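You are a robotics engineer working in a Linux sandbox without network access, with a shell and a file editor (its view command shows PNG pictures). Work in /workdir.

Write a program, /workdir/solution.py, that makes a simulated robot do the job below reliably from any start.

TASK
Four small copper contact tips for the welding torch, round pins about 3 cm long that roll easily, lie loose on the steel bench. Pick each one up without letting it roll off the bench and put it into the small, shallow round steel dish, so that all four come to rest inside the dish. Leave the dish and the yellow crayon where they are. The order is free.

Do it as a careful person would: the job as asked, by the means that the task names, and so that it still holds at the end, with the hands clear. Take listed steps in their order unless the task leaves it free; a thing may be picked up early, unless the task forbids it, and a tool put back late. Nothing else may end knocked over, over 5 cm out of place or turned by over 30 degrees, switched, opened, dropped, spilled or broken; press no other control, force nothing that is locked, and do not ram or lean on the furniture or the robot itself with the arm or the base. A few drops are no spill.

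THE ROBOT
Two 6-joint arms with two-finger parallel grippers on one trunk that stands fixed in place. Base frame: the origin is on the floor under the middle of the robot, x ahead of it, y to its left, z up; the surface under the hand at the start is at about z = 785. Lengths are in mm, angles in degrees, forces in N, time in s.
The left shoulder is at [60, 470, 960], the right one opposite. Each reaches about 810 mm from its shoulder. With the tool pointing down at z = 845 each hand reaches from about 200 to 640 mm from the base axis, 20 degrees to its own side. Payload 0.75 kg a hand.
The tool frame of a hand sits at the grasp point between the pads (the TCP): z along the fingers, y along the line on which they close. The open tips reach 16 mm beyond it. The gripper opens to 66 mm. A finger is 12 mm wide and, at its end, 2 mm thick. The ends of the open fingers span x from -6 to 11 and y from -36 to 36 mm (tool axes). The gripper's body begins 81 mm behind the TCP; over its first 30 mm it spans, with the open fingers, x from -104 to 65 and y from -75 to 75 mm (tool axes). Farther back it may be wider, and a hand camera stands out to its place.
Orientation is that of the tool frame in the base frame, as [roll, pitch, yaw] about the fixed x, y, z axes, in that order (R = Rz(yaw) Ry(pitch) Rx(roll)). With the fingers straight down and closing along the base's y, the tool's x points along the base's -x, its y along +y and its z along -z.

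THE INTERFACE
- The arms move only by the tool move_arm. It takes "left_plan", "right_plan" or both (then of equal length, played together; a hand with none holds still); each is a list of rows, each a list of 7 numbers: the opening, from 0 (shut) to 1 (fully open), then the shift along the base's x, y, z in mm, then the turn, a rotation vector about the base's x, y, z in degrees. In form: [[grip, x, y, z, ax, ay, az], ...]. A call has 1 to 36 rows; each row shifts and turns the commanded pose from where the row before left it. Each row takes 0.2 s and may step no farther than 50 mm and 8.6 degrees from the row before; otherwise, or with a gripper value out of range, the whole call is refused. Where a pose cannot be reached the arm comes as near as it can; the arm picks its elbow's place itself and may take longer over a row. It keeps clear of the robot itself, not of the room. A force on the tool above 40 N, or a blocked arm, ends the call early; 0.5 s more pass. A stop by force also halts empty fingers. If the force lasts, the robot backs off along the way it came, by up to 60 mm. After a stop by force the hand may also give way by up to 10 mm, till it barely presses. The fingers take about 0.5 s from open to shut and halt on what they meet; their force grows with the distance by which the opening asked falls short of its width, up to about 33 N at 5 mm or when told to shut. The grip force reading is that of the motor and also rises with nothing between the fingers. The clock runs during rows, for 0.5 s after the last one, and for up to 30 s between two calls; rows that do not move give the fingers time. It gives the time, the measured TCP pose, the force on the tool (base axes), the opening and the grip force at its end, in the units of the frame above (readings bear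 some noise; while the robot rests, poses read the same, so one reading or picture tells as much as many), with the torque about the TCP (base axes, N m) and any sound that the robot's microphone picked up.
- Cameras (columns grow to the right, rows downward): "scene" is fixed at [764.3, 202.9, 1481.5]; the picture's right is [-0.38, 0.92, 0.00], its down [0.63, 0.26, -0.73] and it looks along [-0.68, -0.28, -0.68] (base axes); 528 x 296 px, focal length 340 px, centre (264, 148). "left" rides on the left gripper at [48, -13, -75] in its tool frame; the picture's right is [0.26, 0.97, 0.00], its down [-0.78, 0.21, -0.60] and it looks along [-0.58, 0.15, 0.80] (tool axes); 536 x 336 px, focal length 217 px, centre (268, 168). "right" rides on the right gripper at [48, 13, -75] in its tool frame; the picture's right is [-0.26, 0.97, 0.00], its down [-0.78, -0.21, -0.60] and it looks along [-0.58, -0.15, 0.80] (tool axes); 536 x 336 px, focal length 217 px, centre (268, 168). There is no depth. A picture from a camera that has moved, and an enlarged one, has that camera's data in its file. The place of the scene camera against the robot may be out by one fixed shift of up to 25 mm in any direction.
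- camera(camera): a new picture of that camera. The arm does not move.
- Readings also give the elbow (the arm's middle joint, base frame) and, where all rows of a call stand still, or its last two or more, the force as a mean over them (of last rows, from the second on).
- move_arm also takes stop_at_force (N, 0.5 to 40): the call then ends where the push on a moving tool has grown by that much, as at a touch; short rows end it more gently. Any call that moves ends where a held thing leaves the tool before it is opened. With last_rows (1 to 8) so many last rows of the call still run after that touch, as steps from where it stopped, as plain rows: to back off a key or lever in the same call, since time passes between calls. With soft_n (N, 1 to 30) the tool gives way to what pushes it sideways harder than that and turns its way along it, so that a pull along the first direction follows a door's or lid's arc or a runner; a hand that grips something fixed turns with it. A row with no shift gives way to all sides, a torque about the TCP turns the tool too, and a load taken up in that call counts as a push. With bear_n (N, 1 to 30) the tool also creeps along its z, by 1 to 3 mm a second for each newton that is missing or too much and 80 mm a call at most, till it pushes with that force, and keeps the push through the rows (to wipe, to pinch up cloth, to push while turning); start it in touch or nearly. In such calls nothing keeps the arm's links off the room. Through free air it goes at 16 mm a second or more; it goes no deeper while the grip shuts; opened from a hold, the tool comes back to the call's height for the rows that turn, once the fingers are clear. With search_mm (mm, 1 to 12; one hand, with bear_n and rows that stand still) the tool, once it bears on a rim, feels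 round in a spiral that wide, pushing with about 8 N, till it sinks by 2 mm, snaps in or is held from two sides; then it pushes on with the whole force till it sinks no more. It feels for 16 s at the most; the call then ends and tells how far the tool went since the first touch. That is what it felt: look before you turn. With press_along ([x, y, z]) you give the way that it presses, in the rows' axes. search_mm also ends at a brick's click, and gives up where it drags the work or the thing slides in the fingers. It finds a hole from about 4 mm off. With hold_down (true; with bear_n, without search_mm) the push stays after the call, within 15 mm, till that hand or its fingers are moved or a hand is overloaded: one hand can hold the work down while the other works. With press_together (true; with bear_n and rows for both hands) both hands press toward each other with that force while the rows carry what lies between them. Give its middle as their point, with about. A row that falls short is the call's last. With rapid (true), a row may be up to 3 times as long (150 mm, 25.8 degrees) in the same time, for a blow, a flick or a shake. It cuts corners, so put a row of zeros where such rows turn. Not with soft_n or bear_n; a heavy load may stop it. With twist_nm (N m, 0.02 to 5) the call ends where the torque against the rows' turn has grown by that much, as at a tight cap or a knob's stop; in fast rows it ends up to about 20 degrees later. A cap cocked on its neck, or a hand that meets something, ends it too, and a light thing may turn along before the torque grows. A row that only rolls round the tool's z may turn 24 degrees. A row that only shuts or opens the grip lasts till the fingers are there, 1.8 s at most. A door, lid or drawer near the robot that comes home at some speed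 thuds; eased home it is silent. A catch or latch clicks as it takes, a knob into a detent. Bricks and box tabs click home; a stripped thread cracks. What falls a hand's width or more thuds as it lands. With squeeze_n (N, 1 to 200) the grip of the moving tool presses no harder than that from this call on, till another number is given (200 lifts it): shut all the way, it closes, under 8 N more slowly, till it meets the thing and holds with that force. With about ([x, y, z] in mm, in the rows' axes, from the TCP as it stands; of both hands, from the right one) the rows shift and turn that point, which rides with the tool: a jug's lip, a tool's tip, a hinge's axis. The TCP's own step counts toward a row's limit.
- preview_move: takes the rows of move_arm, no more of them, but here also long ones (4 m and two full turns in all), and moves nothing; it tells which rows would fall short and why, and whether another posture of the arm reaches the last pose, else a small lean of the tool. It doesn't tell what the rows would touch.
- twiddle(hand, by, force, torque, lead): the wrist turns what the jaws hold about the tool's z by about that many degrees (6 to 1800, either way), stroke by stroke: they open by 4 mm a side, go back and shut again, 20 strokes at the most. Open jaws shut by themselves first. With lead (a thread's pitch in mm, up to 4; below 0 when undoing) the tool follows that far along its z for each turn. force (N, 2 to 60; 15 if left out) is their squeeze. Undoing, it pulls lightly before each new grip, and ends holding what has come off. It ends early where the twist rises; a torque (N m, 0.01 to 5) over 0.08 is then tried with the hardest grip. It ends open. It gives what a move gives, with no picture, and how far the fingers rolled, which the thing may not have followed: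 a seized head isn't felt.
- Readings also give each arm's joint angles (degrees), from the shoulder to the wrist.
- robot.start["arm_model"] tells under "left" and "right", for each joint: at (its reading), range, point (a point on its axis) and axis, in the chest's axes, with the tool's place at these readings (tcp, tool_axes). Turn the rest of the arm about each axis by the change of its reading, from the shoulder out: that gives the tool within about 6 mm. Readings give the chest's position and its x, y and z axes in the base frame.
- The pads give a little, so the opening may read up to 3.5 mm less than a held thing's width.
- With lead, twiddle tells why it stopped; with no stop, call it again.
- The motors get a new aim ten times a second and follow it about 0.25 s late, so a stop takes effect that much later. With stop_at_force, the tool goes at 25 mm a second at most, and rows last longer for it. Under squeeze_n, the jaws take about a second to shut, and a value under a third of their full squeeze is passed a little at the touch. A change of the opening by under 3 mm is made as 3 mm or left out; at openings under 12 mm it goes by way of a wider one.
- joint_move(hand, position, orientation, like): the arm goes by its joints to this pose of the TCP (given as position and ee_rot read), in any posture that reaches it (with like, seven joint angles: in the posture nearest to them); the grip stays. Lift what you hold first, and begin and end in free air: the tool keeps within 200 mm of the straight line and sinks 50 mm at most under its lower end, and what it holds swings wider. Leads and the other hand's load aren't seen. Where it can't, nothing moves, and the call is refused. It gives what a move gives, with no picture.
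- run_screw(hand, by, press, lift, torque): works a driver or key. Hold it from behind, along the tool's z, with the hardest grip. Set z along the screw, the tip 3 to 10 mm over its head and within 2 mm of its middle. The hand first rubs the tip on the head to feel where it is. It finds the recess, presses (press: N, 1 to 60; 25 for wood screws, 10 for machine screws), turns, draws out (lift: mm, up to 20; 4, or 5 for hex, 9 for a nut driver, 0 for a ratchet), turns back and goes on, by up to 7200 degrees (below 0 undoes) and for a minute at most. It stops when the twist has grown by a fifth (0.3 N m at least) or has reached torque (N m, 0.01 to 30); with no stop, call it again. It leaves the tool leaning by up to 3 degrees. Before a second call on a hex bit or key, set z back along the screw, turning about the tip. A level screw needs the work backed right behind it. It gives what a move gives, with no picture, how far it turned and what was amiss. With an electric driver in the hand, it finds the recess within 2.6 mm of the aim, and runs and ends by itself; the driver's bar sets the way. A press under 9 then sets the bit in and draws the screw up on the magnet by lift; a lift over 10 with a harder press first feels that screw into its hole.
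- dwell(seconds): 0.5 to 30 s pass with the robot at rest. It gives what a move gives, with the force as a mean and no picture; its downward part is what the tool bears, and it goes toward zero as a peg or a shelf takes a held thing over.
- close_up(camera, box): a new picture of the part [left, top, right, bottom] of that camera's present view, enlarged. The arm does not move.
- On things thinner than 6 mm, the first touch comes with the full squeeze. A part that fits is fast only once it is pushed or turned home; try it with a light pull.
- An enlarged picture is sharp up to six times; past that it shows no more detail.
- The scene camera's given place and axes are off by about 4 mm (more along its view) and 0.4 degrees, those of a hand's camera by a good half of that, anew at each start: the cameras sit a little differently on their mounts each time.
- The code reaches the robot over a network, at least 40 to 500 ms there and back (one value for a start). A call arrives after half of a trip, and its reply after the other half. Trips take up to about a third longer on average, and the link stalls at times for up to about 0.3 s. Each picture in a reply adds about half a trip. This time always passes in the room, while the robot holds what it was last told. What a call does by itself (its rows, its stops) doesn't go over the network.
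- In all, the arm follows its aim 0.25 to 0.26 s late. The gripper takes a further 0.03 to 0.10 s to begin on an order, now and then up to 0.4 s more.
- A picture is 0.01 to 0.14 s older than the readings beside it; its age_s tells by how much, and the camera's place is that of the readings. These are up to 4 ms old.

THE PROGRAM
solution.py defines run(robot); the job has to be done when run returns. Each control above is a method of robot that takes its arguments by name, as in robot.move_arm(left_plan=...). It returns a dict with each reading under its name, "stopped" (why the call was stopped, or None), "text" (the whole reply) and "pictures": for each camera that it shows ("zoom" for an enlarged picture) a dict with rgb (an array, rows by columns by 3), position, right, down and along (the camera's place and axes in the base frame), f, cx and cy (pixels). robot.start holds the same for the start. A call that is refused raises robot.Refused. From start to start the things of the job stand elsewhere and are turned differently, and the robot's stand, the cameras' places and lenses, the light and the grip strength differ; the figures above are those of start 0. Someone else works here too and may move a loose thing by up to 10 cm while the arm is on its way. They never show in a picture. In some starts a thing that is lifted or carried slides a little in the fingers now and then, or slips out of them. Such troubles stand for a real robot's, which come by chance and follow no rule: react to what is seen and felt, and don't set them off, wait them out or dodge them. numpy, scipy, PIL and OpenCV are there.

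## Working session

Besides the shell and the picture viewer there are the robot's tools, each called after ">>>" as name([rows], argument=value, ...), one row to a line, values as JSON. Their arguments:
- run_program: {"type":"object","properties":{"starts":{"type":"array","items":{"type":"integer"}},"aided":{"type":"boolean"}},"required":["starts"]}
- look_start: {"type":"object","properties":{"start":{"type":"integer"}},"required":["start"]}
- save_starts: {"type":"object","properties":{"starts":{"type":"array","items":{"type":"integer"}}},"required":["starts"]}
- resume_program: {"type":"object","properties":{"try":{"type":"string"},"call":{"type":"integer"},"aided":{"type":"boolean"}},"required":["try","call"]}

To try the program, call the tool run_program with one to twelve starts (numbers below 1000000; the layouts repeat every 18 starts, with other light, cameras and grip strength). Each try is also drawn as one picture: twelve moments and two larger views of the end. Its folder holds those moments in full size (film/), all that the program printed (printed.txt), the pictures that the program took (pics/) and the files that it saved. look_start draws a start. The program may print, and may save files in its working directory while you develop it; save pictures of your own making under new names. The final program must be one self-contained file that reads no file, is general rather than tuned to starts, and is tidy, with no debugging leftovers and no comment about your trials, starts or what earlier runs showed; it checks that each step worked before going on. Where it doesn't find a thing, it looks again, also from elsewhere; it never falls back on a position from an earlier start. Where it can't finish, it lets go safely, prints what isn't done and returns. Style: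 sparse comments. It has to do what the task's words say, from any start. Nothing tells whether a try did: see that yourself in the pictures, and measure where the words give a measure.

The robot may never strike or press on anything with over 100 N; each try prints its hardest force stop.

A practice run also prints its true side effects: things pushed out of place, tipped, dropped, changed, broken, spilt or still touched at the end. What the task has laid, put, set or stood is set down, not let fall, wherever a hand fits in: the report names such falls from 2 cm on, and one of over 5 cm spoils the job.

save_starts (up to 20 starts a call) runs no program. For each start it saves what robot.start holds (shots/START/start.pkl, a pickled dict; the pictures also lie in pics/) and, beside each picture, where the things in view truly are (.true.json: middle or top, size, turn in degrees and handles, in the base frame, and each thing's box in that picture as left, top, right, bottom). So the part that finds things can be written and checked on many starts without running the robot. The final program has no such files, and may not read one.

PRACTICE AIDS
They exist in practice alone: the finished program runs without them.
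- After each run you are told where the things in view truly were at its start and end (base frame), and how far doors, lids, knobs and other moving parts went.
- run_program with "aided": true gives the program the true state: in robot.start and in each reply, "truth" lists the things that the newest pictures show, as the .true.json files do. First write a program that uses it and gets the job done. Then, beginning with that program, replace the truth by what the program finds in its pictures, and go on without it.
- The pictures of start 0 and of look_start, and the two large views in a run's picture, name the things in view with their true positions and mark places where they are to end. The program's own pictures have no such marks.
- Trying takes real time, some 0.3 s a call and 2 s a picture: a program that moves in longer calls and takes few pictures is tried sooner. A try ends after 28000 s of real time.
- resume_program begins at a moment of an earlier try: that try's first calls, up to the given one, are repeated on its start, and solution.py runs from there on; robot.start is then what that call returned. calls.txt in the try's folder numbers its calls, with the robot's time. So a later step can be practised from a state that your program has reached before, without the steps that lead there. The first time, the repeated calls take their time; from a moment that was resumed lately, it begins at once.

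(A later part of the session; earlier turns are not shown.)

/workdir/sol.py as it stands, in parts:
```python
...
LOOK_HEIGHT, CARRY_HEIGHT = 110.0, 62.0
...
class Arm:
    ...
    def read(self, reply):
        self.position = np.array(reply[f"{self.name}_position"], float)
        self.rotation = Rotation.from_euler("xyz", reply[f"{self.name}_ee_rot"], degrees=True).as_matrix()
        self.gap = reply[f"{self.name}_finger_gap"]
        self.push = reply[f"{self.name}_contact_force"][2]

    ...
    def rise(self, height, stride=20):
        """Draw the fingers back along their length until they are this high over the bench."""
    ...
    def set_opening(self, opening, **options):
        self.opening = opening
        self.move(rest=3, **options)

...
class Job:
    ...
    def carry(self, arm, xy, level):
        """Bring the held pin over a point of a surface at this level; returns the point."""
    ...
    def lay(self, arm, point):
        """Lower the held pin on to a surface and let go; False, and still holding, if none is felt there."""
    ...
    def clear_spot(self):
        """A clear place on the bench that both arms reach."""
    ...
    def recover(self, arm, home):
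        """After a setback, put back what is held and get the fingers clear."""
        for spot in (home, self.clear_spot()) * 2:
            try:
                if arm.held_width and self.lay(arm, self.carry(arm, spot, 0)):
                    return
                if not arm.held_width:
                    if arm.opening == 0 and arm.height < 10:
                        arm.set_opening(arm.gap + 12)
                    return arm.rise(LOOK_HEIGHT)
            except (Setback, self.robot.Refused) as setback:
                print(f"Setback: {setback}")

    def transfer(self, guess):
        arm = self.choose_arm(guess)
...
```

```bash
cd /workdir && cp sol.py sol_v5.py && python3 - <<'EOF'
s=open('sol.py').read()
old=s[s.index('        for spot in (home, self.clear_spot()) * 2:\n'):s.index('            except (Setback, self.robot.Refused) as setback:\n                print(f"Setback: {setback}")\n\n    def transfer')]
new='''        for spot in (home, self.clear_spot()) * 2 + (None,):
            try:
                if spot is None or not arm.held_width:
                    arm.held_width = 0.0
                    if arm.opening == 0 and arm.height < 15:
                        arm.set_opening(arm.gap + 12)
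                    return arm.rise(LOOK_HEIGHT)
                if self.lay(arm, self.carry(arm, spot, 0)):
                    return
'''
s=s.replace(old,new)
open('sol.py','w').write(s)
EOF
diff sol_v5.py sol.py; awk 'length>120' sol.py
python3 - <<'EOF'
import ast,re,collections
s=open('/workdir/sol.py').read()
t=ast.parse(s)
words=collections.Counter(re.findall(r'[A-Za-z_]\w*',s))
names=set()
for n in ast.walk(t):
    if isinstance(n,(ast.FunctionDef,ast.ClassDef)): names.add(n.name)
    if isinstance(n,ast.Name) and isinstance(n.ctx,ast.Store): names.add(n.id)
    if isinstance(n,ast.Attribute) and isinstance(n.ctx,ast.Store): names.add(n.attr)
    if isinstance(n,ast.alias): names.add(n.asname or n.name)
    if isinstance(n,ast.arg): names.add(n.arg)
print('used once:',[n for n in names if words[n]<2])
for f in ast.walk(t):
    if isinstance(f,ast.FunctionDef):
        st={n.id for n in ast.walk(f) if isinstance(n,ast.Name) and isinstance(n.ctx,ast.Store)}|{a.arg for a in f.args.args}
        ld={n.id for n in ast.walk(f) if isinstance(n,ast.Name) and isinstance(n.ctx,ast.Load)}
        if st-ld-{'_','self'}: print(f.name,st-ld)
EOF
cp sol.py solution.py; grep -cE "pickle|open\(|truth|dbg" solution.py
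```

```text
903c903
<         for spot in (home, self.clear_spot()) * 2:
---
>         for spot in (home, self.clear_spot()) * 2 + (None,):
905,908c905,907
<                 if arm.held_width and self.lay(arm, self.carry(arm, spot, 0)):
<                     return
<                 if not arm.held_width:
<                     if arm.opening == 0 and arm.height < 10:
---
>                 if spot is None or not arm.held_width:
>                     arm.held_width = 0.0
>                     if arm.opening == 0 and arm.height < 15:
910a910,911
>                 if self.lay(arm, self.carry(arm, spot, 0)):
>                     return
used once: []
0
```

>>> run_program(starts=[401,402,403,404,405,406,407,408,409,410,411,412])

```text
start 401: the program ran to its end; ended at 205 s after 199 calls; force stops 0; side effects: none; picture: runs/017_start401/film.png
truly, at the start (base frame, mm): contact tip middle [448.0, 138.0, 788.0], turned 81.0 degrees; tip dish middle [382.0, 1.0, 806.0], turned 87.0 degrees; contact tip middle [391.0, 131.0, 788.0], turned -3.0 degrees; contact tip middle [447.0, -166.0, 788.0], turned -4.0 degrees; contact tip middle [306.0, -155.0, 788.0], turned 82.0 degrees; yellow marking crayon middle [395.0, 290.0, 790.0], turned -90.0 degrees; fillet base plate middle [570.0, -150.0, 787.0], turned -90.0 degrees; angle bracket middle [587.0, -150.0, 804.0], turned -90.0 degrees; channel offcut middle [610.0, 56.0, 810.0], turned -92.0 degrees; channel offcut middle [610.0, -21.0, 810.0], turned -90.0 degrees
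truly, at the end (base frame, mm): contact tip middle [349.0, 3.0, 802.0], turned 118.0 degrees; tip dish middle [382.0, 0.0, 806.0], turned 87.0 degrees; contact tip middle [382.0, 14.0, 802.0], turned -57.0 degrees; contact tip middle [391.0, -22.0, 802.0], turned 54.0 degrees; contact tip middle [409.0, 11.0, 802.0], turned 54.0 degrees; yellow marking crayon middle [395.0, 290.0, 790.0], turned -90.0 degrees
truly, parts that move: near clamp arm turns from 0 (shut) to 85 (open) degrees: 1.3 at the start, 1.3 to 1.3 on the way, 1.3 at the end; near clamp handle turns from 0 (shut) to 60 (open) degrees: -0 at the start, -0 to -0 on the way, -0 at the end
All four contact tips are in the dish.

start 402: the program ran to its end; ended at 257 s after 208 calls; force stops 0; side effects: none; picture: runs/017_start402/film.png
truly, at the start (base frame, mm): contact tip middle [319.0, 96.0, 788.0], turned -87.0 degrees; tip dish middle [333.0, -40.0, 806.0], turned -142.0 degrees; contact tip middle [393.0, 201.0, 788.0], turned 24.0 degrees; contact tip middle [388.0, -173.0, 788.0], turned -8.0 degrees; contact tip middle [360.0, -380.0, 788.0], turned 53.0 degrees; yellow marking crayon middle [395.0, 290.0, 790.0], turned -90.0 degrees; channel offcut middle [610.0, 56.0, 810.0], turned -92.0 degrees; channel offcut middle [610.0, -21.0, 810.0], turned -90.0 degrees; angle bracket middle [587.0, -150.0, 804.0], turned -90.0 degrees; fillet base plate middle [570.0, -150.0, 787.0], turned -90.0 degrees
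truly, at the end (base frame, mm): contact tip middle [312.0, -44.0, 802.0], turned -64.0 degrees; tip dish middle [333.0, -39.0, 806.0], turned -142.0 degrees; contact tip middle [345.0, -63.0, 802.0], turned -62.0 degrees; contact tip middle [330.0, -13.0, 802.0], turned 63.0 degrees; contact tip middle [351.0, -35.0, 802.0], turned 44.0 degrees; yellow marking crayon middle [395.0, 290.0, 790.0], turned -90.0 degrees
truly, parts that move: near clamp arm turns from 0 (shut) to 85 (open) degrees: 1.3 at the start, 1.3 to 1.3 on the way, 1.3 at the end; near clamp handle turns from 0 (shut) to 60 (open) degrees: -0 at the start, -0 to -0 on the way, -0 at the end
All four contact tips are in the dish.

start 403: the program ran to its end; ended at 286 s after 298 calls; force stops 0; side effects: none; picture: runs/017_start403/film.png
truly, at the start (base frame, mm): contact tip middle [354.0, 198.0, 788.0], turned -72.0 degrees; tip dish middle [339.0, 18.0, 806.0], turned -180.0 degrees; contact tip middle [399.0, 125.0, 788.0], turned -5.0 degrees; contact tip middle [354.0, -138.0, 788.0], turned 65.0 degrees; contact tip middle [428.0, -331.0, 788.0], turned -114.0 degrees; yellow marking crayon middle [395.0, 240.0, 790.0], turned -90.0 degrees; channel offcut middle [610.0, 6.0, 810.0], turned -92.0 degrees; butt joint plate middle [564.0, 240.0, 787.0], turned -90.0 degrees; channel offcut middle [610.0, -71.0, 810.0], turned -90.0 degrees; butt joint plate middle [616.0, 240.0, 787.0], turned -90.0 degrees; angle bracket middle [587.0, -200.0, 804.0], turned -90.0 degrees; fillet base plate middle [570.0, -200.0, 787.0], turned -90.0 degrees
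truly, at the end (base frame, mm): contact tip middle [369.0, 17.0, 802.0], turned -55.0 degrees; tip dish middle [339.0, 18.0, 806.0], turned -180.0 degrees; contact tip middle [333.0, 42.0, 802.0], turned -57.0 degrees; contact tip middle [342.0, -2.0, 802.0], turned 60.0 degrees; contact tip middle [325.0, 12.0, 802.0], turned -137.0 degrees; yellow marking crayon middle [395.0, 240.0, 790.0], turned -90.0 degrees
truly, parts that move: first ram pusher slides from 0 (shut) to 25 (open) mm: 21.7 at the start, 21.7 to 21.7 on the way, 21.7 at the end; near clamp arm turns from 0 (shut) to 85 (open) degrees: 1.3 at the start, 1.3 to 1.3 on the way, 1.3 at the end; near clamp handle turns from 0 (shut) to 60 (open) degrees: -0 at the start, -0 to -0 on the way, -0 at the end
Setback: a tip slipped from the fingers
All four contact tips are in the dish.

start 404: the program ran to its end; ended at 345 s after 292 calls; force stops 0; side effects: none; picture: runs/017_start404/film.png
truly, at the start (base frame, mm): contact tip middle [330.0, 213.0, 788.0], turned 13.0 degrees; tip dish middle [354.0, -7.0, 806.0], turned -4.0 degrees; contact tip middle [369.0, 189.0, 788.0], turned 103.0 degrees; contact tip middle [348.0, -167.0, 788.0], turned -48.0 degrees; contact tip middle [365.0, -282.0, 788.0], turned -100.0 degrees; angle bracket middle [587.0, -150.0, 804.0], turned -90.0 degrees; fillet base plate middle [570.0, -150.0, 787.0], turned -90.0 degrees; channel offcut middle [610.0, -21.0, 810.0], turned -90.0 degrees; yellow marking crayon middle [395.0, 290.0, 790.0], turned -90.0 degrees; channel offcut middle [610.0, 56.0, 810.0], turned -92.0 degrees; near frame rail middle [745.0, -108.0, 869.0], turned -90.0 degrees
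truly, at the end (base frame, mm): contact tip middle [360.0, 9.0, 802.0], turned -63.0 degrees; tip dish middle [354.0, -7.0, 806.0], turned -4.0 degrees; contact tip middle [332.0, -8.0, 802.0], turned 109.0 degrees; contact tip middle [364.0, -26.0, 802.0], turned 54.0 degrees; contact tip middle [324.0, 14.0, 802.0], turned -106.0 degrees; yellow marking crayon middle [395.0, 290.0, 790.0], turned -90.0 degrees
truly, parts that move: near clamp arm turns from 0 (shut) to 85 (open) degrees: 1.3 at the start, 1.3 to 1.3 on the way, 1.3 at the end; near clamp handle turns from 0 (shut) to 60 (open) degrees: -0 at the start, -0 to -0 on the way, -0 at the end; first ram pusher slides from 0 (shut) to 25 (open) mm: 21.7 at the start, 21.7 to 21.7 on the way, 21.7 at the end
Setback: a tip slipped from the fingers
All four contact tips are in the dish.

start 405: the program ran to its end; ended at 273 s after 254 calls; force stops 0; side effects: none; picture: runs/017_start405/film.png
truly, at the start (base frame, mm): contact tip middle [366.0, 62.0, 788.0], turned 121.0 degrees; tip dish middle [318.0, -71.0, 806.0], turned 68.0 degrees; contact tip middle [262.0, 206.0, 788.0], turned -171.0 degrees; contact tip middle [439.0, -204.0, 788.0], turned 23.0 degrees; contact tip middle [378.0, -215.0, 788.0], turned -84.0 degrees; angle bracket middle [587.0, -200.0, 804.0], turned -90.0 degrees; fillet base plate middle [570.0, -200.0, 787.0], turned -90.0 degrees; channel offcut middle [610.0, -71.0, 810.0], turned -90.0 degrees; channel offcut middle [610.0, 6.0, 810.0], turned -92.0 degrees; near frame rail middle [745.0, -158.0, 869.0], turned -90.0 degrees; butt joint plate middle [564.0, 240.0, 787.0], turned -90.0 degrees
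truly, at the end (base frame, mm): contact tip middle [398.0, -98.0, 802.0], turned 123.0 degrees; tip dish middle [391.0, -113.0, 806.0], turned 69.0 degrees; contact tip middle [358.0, -110.0, 802.0], turned -129.0 degrees; contact tip middle [383.0, -126.0, 802.0], turned 48.0 degrees; contact tip middle [412.0, -111.0, 802.0], turned -129.0 degrees; yellow marking crayon middle [395.0, 240.0, 790.0], turned -90.0 degrees
truly, parts that move: near clamp arm turns from 0 (shut) to 85 (open) degrees: 1.3 at the start, 1.3 to 1.3 on the way, 1.3 at the end; near clamp handle turns from 0 (shut) to 60 (open) degrees: -0 at the start, -0 to -0 on the way, -0 at the end
All four contact tips are in the dish.

start 406: the program ran to its end; ended at 285 s after 235 calls; force stops 0; side effects: none; picture: runs/017_start406/film.png
truly, at the start (base frame, mm): contact tip middle [333.0, 167.0, 788.0], turned 166.0 degrees; tip dish middle [356.0, -16.0, 806.0], turned -162.0 degrees; contact tip middle [457.0, 152.0, 788.0], turned 10.0 degrees; contact tip middle [334.0, -149.0, 788.0], turned 110.0 degrees; contact tip middle [406.0, -201.0, 788.0], turned -13.0 degrees; yellow marking crayon middle [395.0, 290.0, 790.0], turned -90.0 degrees; angle bracket middle [587.0, -150.0, 804.0], turned -90.0 degrees; fillet base plate middle [570.0, -150.0, 787.0], turned -90.0 degrees; channel offcut middle [610.0, -21.0, 810.0], turned -90.0 degrees; butt joint plate middle [564.0, 290.0, 787.0], turned -90.0 degrees; channel offcut middle [610.0, 56.0, 810.0], turned -92.0 degrees; butt joint plate middle [616.0, 290.0, 787.0], turned -90.0 degrees; near frame rail middle [745.0, -108.0, 869.0], turned -90.0 degrees
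truly, at the end (base frame, mm): contact tip middle [333.0, -33.0, 802.0], turned 106.0 degrees; tip dish middle [356.0, -16.0, 806.0], turned -162.0 degrees; contact tip middle [348.0, 3.0, 802.0], turned -59.0 degrees; contact tip middle [354.0, -26.0, 802.0], turned 57.0 degrees; contact tip middle [378.0, -11.0, 802.0], turned 55.0 degrees; yellow marking crayon middle [395.0, 290.0, 790.0], turned -90.0 degrees
truly, parts that move: near clamp arm turns from 0 (shut) to 85 (open) degrees: 1.3 at the start, 1.3 to 1.3 on the way, 1.3 at the end; near clamp handle turns from 0 (shut) to 60 (open) degrees: -0 at the start, -0 to -0 on the way, -0 at the end
All four contact tips are in the dish.

start 407: the program ran to its end; ended at 383 s after 348 calls; force stops 0; side effects: none; picture: runs/017_start407/film.png
truly, at the start (base frame, mm): contact tip middle [356.0, 112.0, 788.0], turned 102.0 degrees; tip dish middle [417.0, -51.0, 806.0], turned 87.0 degrees; contact tip middle [362.0, 212.0, 788.0], turned 9.0 degrees; contact tip middle [323.0, -214.0, 788.0], turned 154.0 degrees; contact tip middle [433.0, -232.0, 788.0], turned -108.0 degrees; yellow marking crayon middle [395.0, 240.0, 790.0], turned -90.0 degrees; angle bracket middle [587.0, -200.0, 804.0], turned -90.0 degrees; fillet base plate middle [570.0, -200.0, 787.0], turned -90.0 degrees; channel offcut middle [610.0, -71.0, 810.0], turned -90.0 degrees; channel offcut middle [610.0, 6.0, 810.0], turned -92.0 degrees; butt joint plate middle [564.0, 240.0, 787.0], turned -90.0 degrees
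truly, at the end (base frame, mm): contact tip middle [428.0, -67.0, 802.0], turned 125.0 degrees; tip dish middle [415.0, -49.0, 806.0], turned 89.0 degrees; contact tip middle [440.0, -34.0, 802.0], turned -52.0 degrees; contact tip middle [406.0, -67.0, 802.0], turned -129.0 degrees; contact tip middle [404.0, -47.0, 802.0], turned -126.0 degrees; yellow marking crayon middle [395.0, 240.0, 790.0], turned -90.0 degrees
truly, parts that move: near clamp arm turns from 0 (shut) to 85 (open) degrees: 1.3 at the start, 1.3 to 1.3 on the way, 1.3 at the end; near clamp handle turns from 0 (shut) to 60 (open) degrees: -0 at the start, -0 to -0 on the way, -0 at the end; first ram pusher slides from 0 (shut) to 25 (open) mm: 21.7 at the start, 21.7 to 21.7 on the way, 21.7 at the end
Setback: a tip slipped from the fingers
Setback: a tip slipped from the fingers
All four contact tips are in the dish.

start 408: the program ran to its end; ended at 198 s after 203 calls; force stops 0; side effects: none; picture: runs/017_start408/film.png
truly, at the start (base frame, mm): contact tip middle [388.0, 97.0, 788.0], turned -100.0 degrees; tip dish middle [316.0, -59.0, 806.0], turned -87.0 degrees; contact tip middle [399.0, 227.0, 788.0], turned 87.0 degrees; contact tip middle [477.0, -99.0, 788.0], turned 83.0 degrees; contact tip middle [416.0, -234.0, 788.0], turned 47.0 degrees; yellow marking crayon middle [395.0, 290.0, 790.0], turned -90.0 degrees; fillet base plate middle [570.0, -150.0, 787.0], turned -90.0 degrees; angle bracket middle [587.0, -150.0, 804.0], turned -90.0 degrees; channel offcut middle [610.0, 56.0, 810.0], turned -92.0 degrees; channel offcut middle [610.0, -21.0, 810.0], turned -90.0 degrees; butt joint plate middle [564.0, 290.0, 787.0], turned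 -90.0 degrees; butt joint plate middle [616.0, 290.0, 787.0], turned -90.0 degrees
truly, at the end (base frame, mm): contact tip middle [298.0, -69.0, 802.0], turned -65.0 degrees; tip dish middle [316.0, -58.0, 806.0], turned -87.0 degrees; contact tip middle [318.0, -86.0, 802.0], turned 115.0 degrees; contact tip middle [327.0, -39.0, 802.0], turned 53.0 degrees; contact tip middle [346.0, -64.0, 802.0], turned 49.0 degrees; yellow marking crayon middle [395.0, 290.0, 790.0], turned -90.0 degrees
truly, parts that move: near clamp arm turns from 0 (shut) to 85 (open) degrees: 1.3 at the start, 1.3 to 1.3 on the way, 1.3 at the end; near clamp handle turns from 0 (shut) to 60 (open) degrees: -0 at the start, -0 to -0 on the way, -0 at the end
All four contact tips are in the dish.

start 409: the program ran to its end; ended at 304 s after 207 calls; force stops 0; side effects: none; picture: runs/017_start409/film.png
truly, at the start (base frame, mm): contact tip middle [494.0, 142.0, 788.0], turned 6.0 degrees; tip dish middle [402.0, 14.0, 806.0], turned 81.0 degrees; contact tip middle [287.0, 108.0, 788.0], turned 43.0 degrees; contact tip middle [313.0, -112.0, 788.0], turned -119.0 degrees; contact tip middle [448.0, -170.0, 788.0], turned 66.0 degrees; yellow marking crayon middle [395.0, 340.0, 790.0], turned -90.0 degrees; channel offcut middle [610.0, 106.0, 810.0], turned -92.0 degrees; channel offcut middle [610.0, 29.0, 810.0], turned -90.0 degrees; fillet base plate middle [570.0, -100.0, 787.0], turned -90.0 degrees; angle bracket middle [587.0, -100.0, 804.0], turned -90.0 degrees; butt joint plate middle [564.0, 340.0, 787.0], turned -90.0 degrees; butt joint plate middle [616.0, 340.0, 787.0], turned -90.0 degrees
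truly, at the end (base frame, mm): contact tip middle [379.0, 0.0, 802.0], turned -59.0 degrees; tip dish middle [401.0, 13.0, 806.0], turned 81.0 degrees; contact tip middle [394.0, 30.0, 802.0], turned -56.0 degrees; contact tip middle [424.0, 34.0, 802.0], turned -125.0 degrees; contact tip middle [420.0, 1.0, 802.0], turned 54.0 degrees; yellow marking crayon middle [395.0, 340.0, 790.0], turned -90.0 degrees
truly, parts that move: near clamp arm turns from 0 (shut) to 85 (open) degrees: 1.3 at the start, 1.3 to 1.3 on the way, 1.3 at the end; near clamp handle turns from 0 (shut) to 60 (open) degrees: -0 at the start, -0 to -0 on the way, -0 at the end
All four contact tips are in the dish.

start 410: the program ran to its end; ended at 296 s after 262 calls; force stops 0; side effects: none; picture: runs/017_start410/film.png
truly, at the start (base frame, mm): contact tip middle [263.0, 118.0, 788.0], turned -109.0 degrees; tip dish middle [330.0, -40.0, 806.0], turned 163.0 degrees; contact tip middle [407.0, 143.0, 788.0], turned -135.0 degrees; contact tip middle [471.0, -121.0, 788.0], turned 99.0 degrees; contact tip middle [458.0, -180.0, 788.0], turned 169.0 degrees; yellow marking crayon middle [395.0, 340.0, 790.0], turned -90.0 degrees; fillet base plate middle [570.0, -100.0, 787.0], turned -90.0 degrees; angle bracket middle [587.0, -100.0, 804.0], turned -90.0 degrees; channel offcut middle [610.0, 106.0, 810.0], turned -92.0 degrees; channel offcut middle [610.0, 29.0, 810.0], turned -90.0 degrees
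truly, at the end (base frame, mm): contact tip middle [310.0, -21.0, 802.0], turned -66.0 degrees; tip dish middle [330.0, -40.0, 806.0], turned 163.0 degrees; contact tip middle [307.0, -50.0, 802.0], turned 115.0 degrees; contact tip middle [325.0, -7.0, 802.0], turned 61.0 degrees; contact tip middle [347.0, -29.0, 802.0], turned -124.0 degrees; yellow marking crayon middle [395.0, 340.0, 790.0], turned -90.0 degrees
truly, parts that move: near clamp arm turns from 0 (shut) to 85 (open) degrees: 1.3 at the start, 1.3 to 1.3 on the way, 1.3 at the end; near clamp handle turns from 0 (shut) to 60 (open) degrees: -0 at the start, -0 to -0 on the way, -0 at the end; first ram pusher slides from 0 (shut) to 25 (open) mm: 21.7 at the start, 21.7 to 21.7 on the way, 21.7 at the end
All four contact tips are in the dish.

start 411: the program ran to its end; ended at 219 s after 193 calls; force stops 0; side effects: none; picture: runs/017_start411/film.png
truly, at the start (base frame, mm): contact tip middle [368.0, 240.0, 788.0], turned -175.0 degrees; tip dish middle [409.0, -38.0, 806.0], turned -76.0 degrees; contact tip middle [322.0, 187.0, 788.0], turned 145.0 degrees; contact tip middle [500.0, -160.0, 788.0], turned 138.0 degrees; contact tip middle [430.0, -250.0, 788.0], turned 128.0 degrees; yellow marking crayon middle [445.0, 290.0, 790.0], turned -90.0 degrees
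truly, at the end (base frame, mm): contact tip middle [386.0, -39.0, 802.0], turned 123.0 degrees; tip dish middle [408.0, -38.0, 806.0], turned -77.0 degrees; contact tip middle [409.0, -18.0, 802.0], turned 124.0 degrees; contact tip middle [421.0, -63.0, 802.0], turned -133.0 degrees
truly, parts that move: near clamp arm turns from 0 (shut) to 85 (open) degrees: 1.3 at the start, 1.3 to 1.3 on the way, 1.3 at the end; near clamp handle turns from 0 (shut) to 60 (open) degrees: -0 at the start, -0 to -0 on the way, -0 at the end
All four contact tips are in the dish.

start 412: the program ran to its end; ended at 175 s after 183 calls; force stops 0; side effects: none; picture: runs/017_start412/film.png
truly, at the start (base frame, mm): contact tip middle [363.0, 135.0, 788.0], turned 120.0 degrees; tip dish middle [317.0, -18.0, 806.0], turned -37.0 degrees; contact tip middle [271.0, 300.0, 788.0], turned 17.0 degrees; contact tip middle [324.0, -153.0, 788.0], turned 58.0 degrees; contact tip middle [328.0, -316.0, 788.0], turned -146.0 degrees; yellow marking crayon middle [395.0, 290.0, 790.0], turned -90.0 degrees; angle bracket middle [587.0, -150.0, 804.0], turned -90.0 degrees; fillet base plate middle [570.0, -150.0, 787.0], turned -90.0 degrees; channel offcut middle [610.0, 56.0, 810.0], turned -92.0 degrees; channel offcut middle [610.0, -21.0, 810.0], turned -90.0 degrees; butt joint plate middle [564.0, 290.0, 787.0], turned -90.0 degrees
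truly, at the end (base frame, mm): contact tip middle [301.0, -2.0, 802.0], turned 117.0 degrees; tip dish middle [317.0, -18.0, 806.0], turned -37.0 degrees; contact tip middle [334.0, -3.0, 802.0], turned -60.0 degrees; contact tip middle [309.0, -38.0, 802.0], turned 56.0 degrees; contact tip middle [334.0, -33.0, 802.0], turned -126.0 degrees
All four contact tips are in the dish.
```

View /workdir/runs/017_start411/film.png

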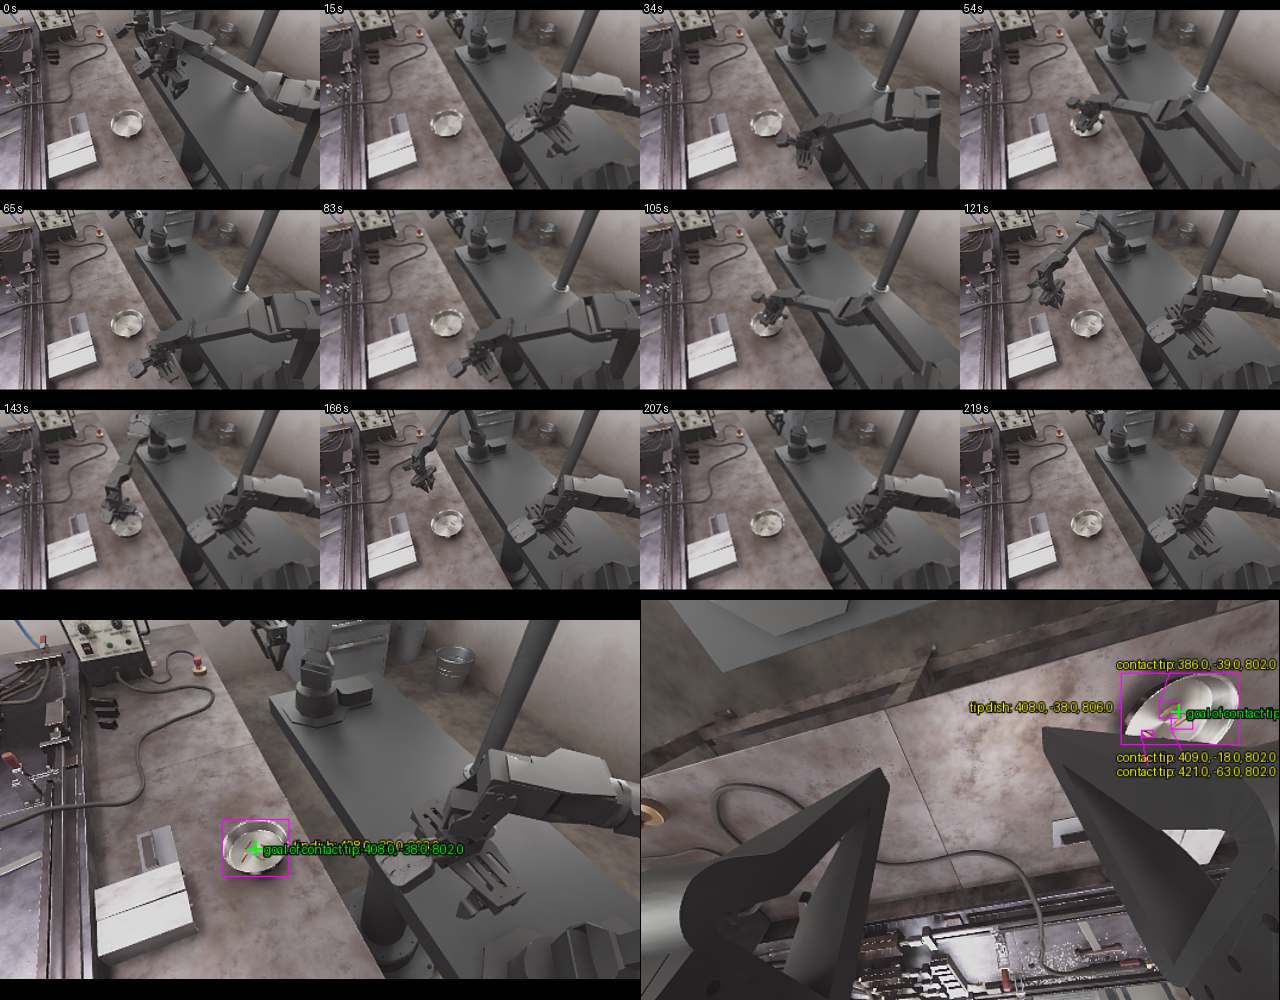

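View /workdir/runs/017_start405/film.png

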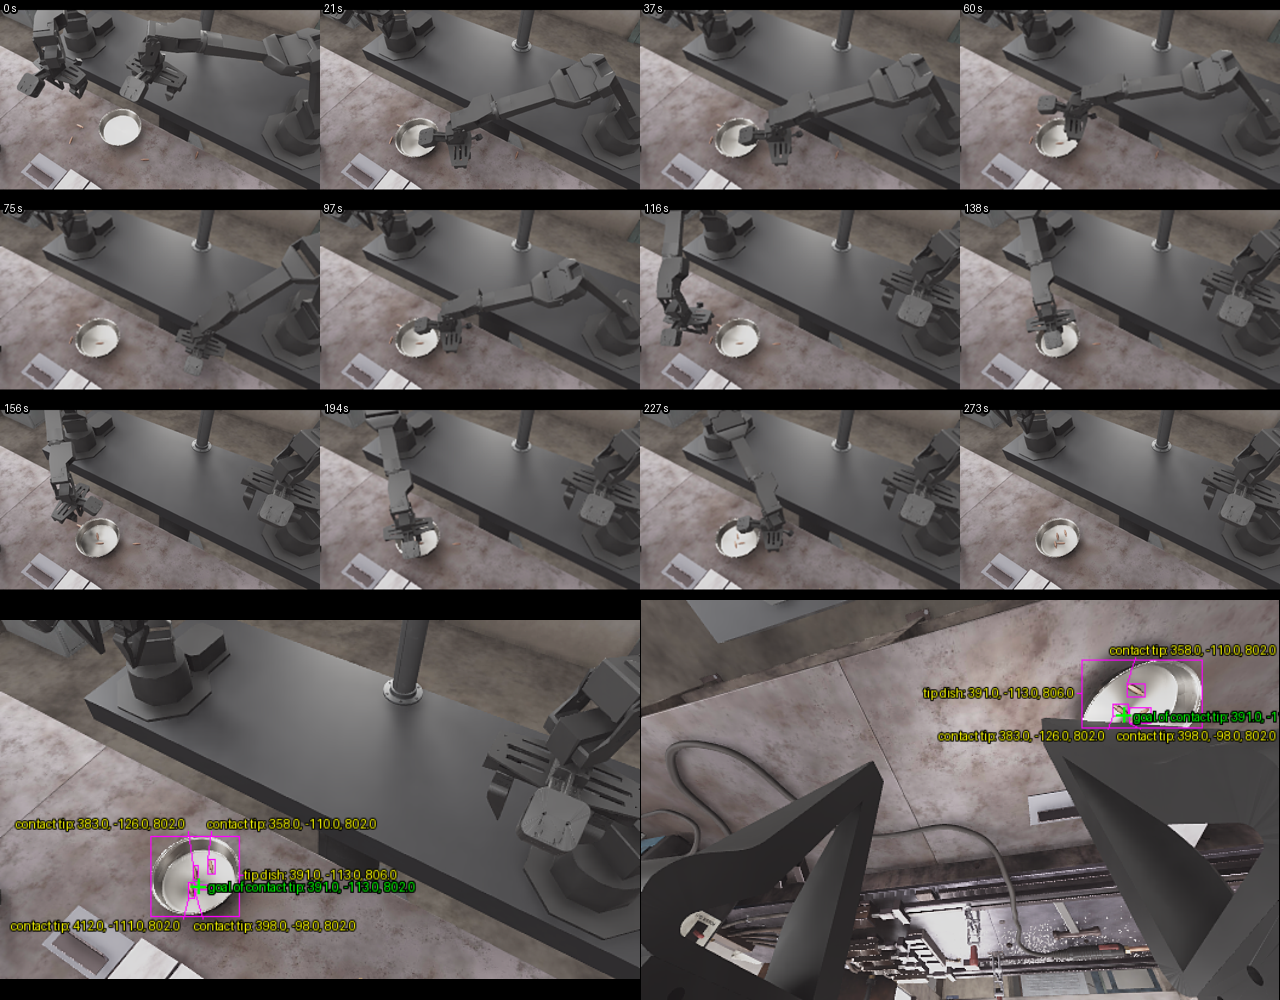

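```bash
cd /workdir && ls runs/017_start411/pics | grep png | tail -20; tail -22 runs/017_start411/calls.txt | cut -c1-160; ls runs/017_start405/pics | grep png | head -50
```

```text
163_right.png
164_zoom.png
169_right.png
170_zoom.png
171_scene.png
173_zoom.png
183_zoom.png
189_right.png
210_scene.png
211_zoom.png
212_zoom.png
213_zoom.png
214_zoom.png
215_zoom.png
216_zoom.png
217_zoom.png
218_zoom.png
219_zoom.png
220_zoom.png
221_zoom.png
172 194.9 s move_arm
173 195.8 s move_arm
174 196.8 s move_arm
175 197.7 s move_arm
176 198.6 s move_arm
177 199.5 s move_arm
178 201.2 s move_arm
179 203.2 s move_arm
180 204.3 s move_arm
181 207.2 s move_arm
182 207.4 s camera
183 209.4 s close_up
184 210.1 s close_up
185 210.8 s close_up
186 211.9 s close_up
187 212.5 s close_up
188 213.2 s close_up
189 214.6 s close_up
190 215.8 s close_up
191 217.0 s close_up
192 217.6 s close_up
193 218.4 s close_up
000_left.png
000_right.png
000_scene.png
003_scene.png
004_zoom.png
005_zoom.png
006_zoom.png
007_zoom.png
008_zoom.png
009_zoom.png
011_zoom.png
012_zoom.png
013_zoom.png
014_zoom.png
015_zoom.png
018_left.png
019_zoom.png
022_left.png
023_zoom.png
024_scene.png
026_zoom.png
038_zoom.png
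044_left.png
073_left.png
074_zoom.png
077_left.png
078_zoom.png
079_scene.png
081_zoom.png
094_zoom.png
122_right.png
123_zoom.png
127_right.png
128_zoom.png
129_scene.png
131_zoom.png
141_zoom.png
147_right.png
165_right.png
166_zoom.png
171_right.png
172_zoom.png
173_scene.png
175_zoom.png
188_zoom.png
203_zoom.png
209_right.png
225_right.png
226_zoom.png
230_right.png
```

```bash
cd /workdir && python3 - <<'EOF'
from PIL import Image
fs=['runs/017_start411/pics/211_zoom.png','runs/017_start405/pics/003_scene.png','runs/017_start405/pics/018_left.png','runs/017_start405/pics/024_scene.png']
W,H=700,400
m=Image.new('RGB',(2*W,2*H))
for i,f in enumerate(fs):
    im=Image.open(f).convert('RGB'); s=min(W/im.width,H/im.height)
    m.paste(im.resize((int(im.width*s),int(im.height*s)),Image.LANCZOS),((i%2)*W,(i//2)*H))
m.save('/tmp/m.png')
EOF
head -26 runs/017_start405/calls.txt | cut -c1-100
```

```text
1 2.2 s move_arm
2 4.3 s move_arm
3 4.5 s camera
4 6.3 s close_up
5 6.9 s close_up
6 7.3 s close_up
7 8.0 s close_up
8 8.9 s close_up
9 9.7 s close_up
10 10.2 s close_up
11 11.1 s close_up
12 11.9 s close_up
13 12.6 s close_up
14 13.3 s close_up
15 16.5 s move_arm
16 16.7 s camera
17 17.3 s close_up
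18 19.2 s move_arm
19 20.4 s move_arm
20 20.6 s camera
21 20.9 s close_up
22 21.2 s camera
23 23.6 s move_arm
24 23.8 s close_up
25 24.8 s move_arm
26 25.6 s move_arm
```

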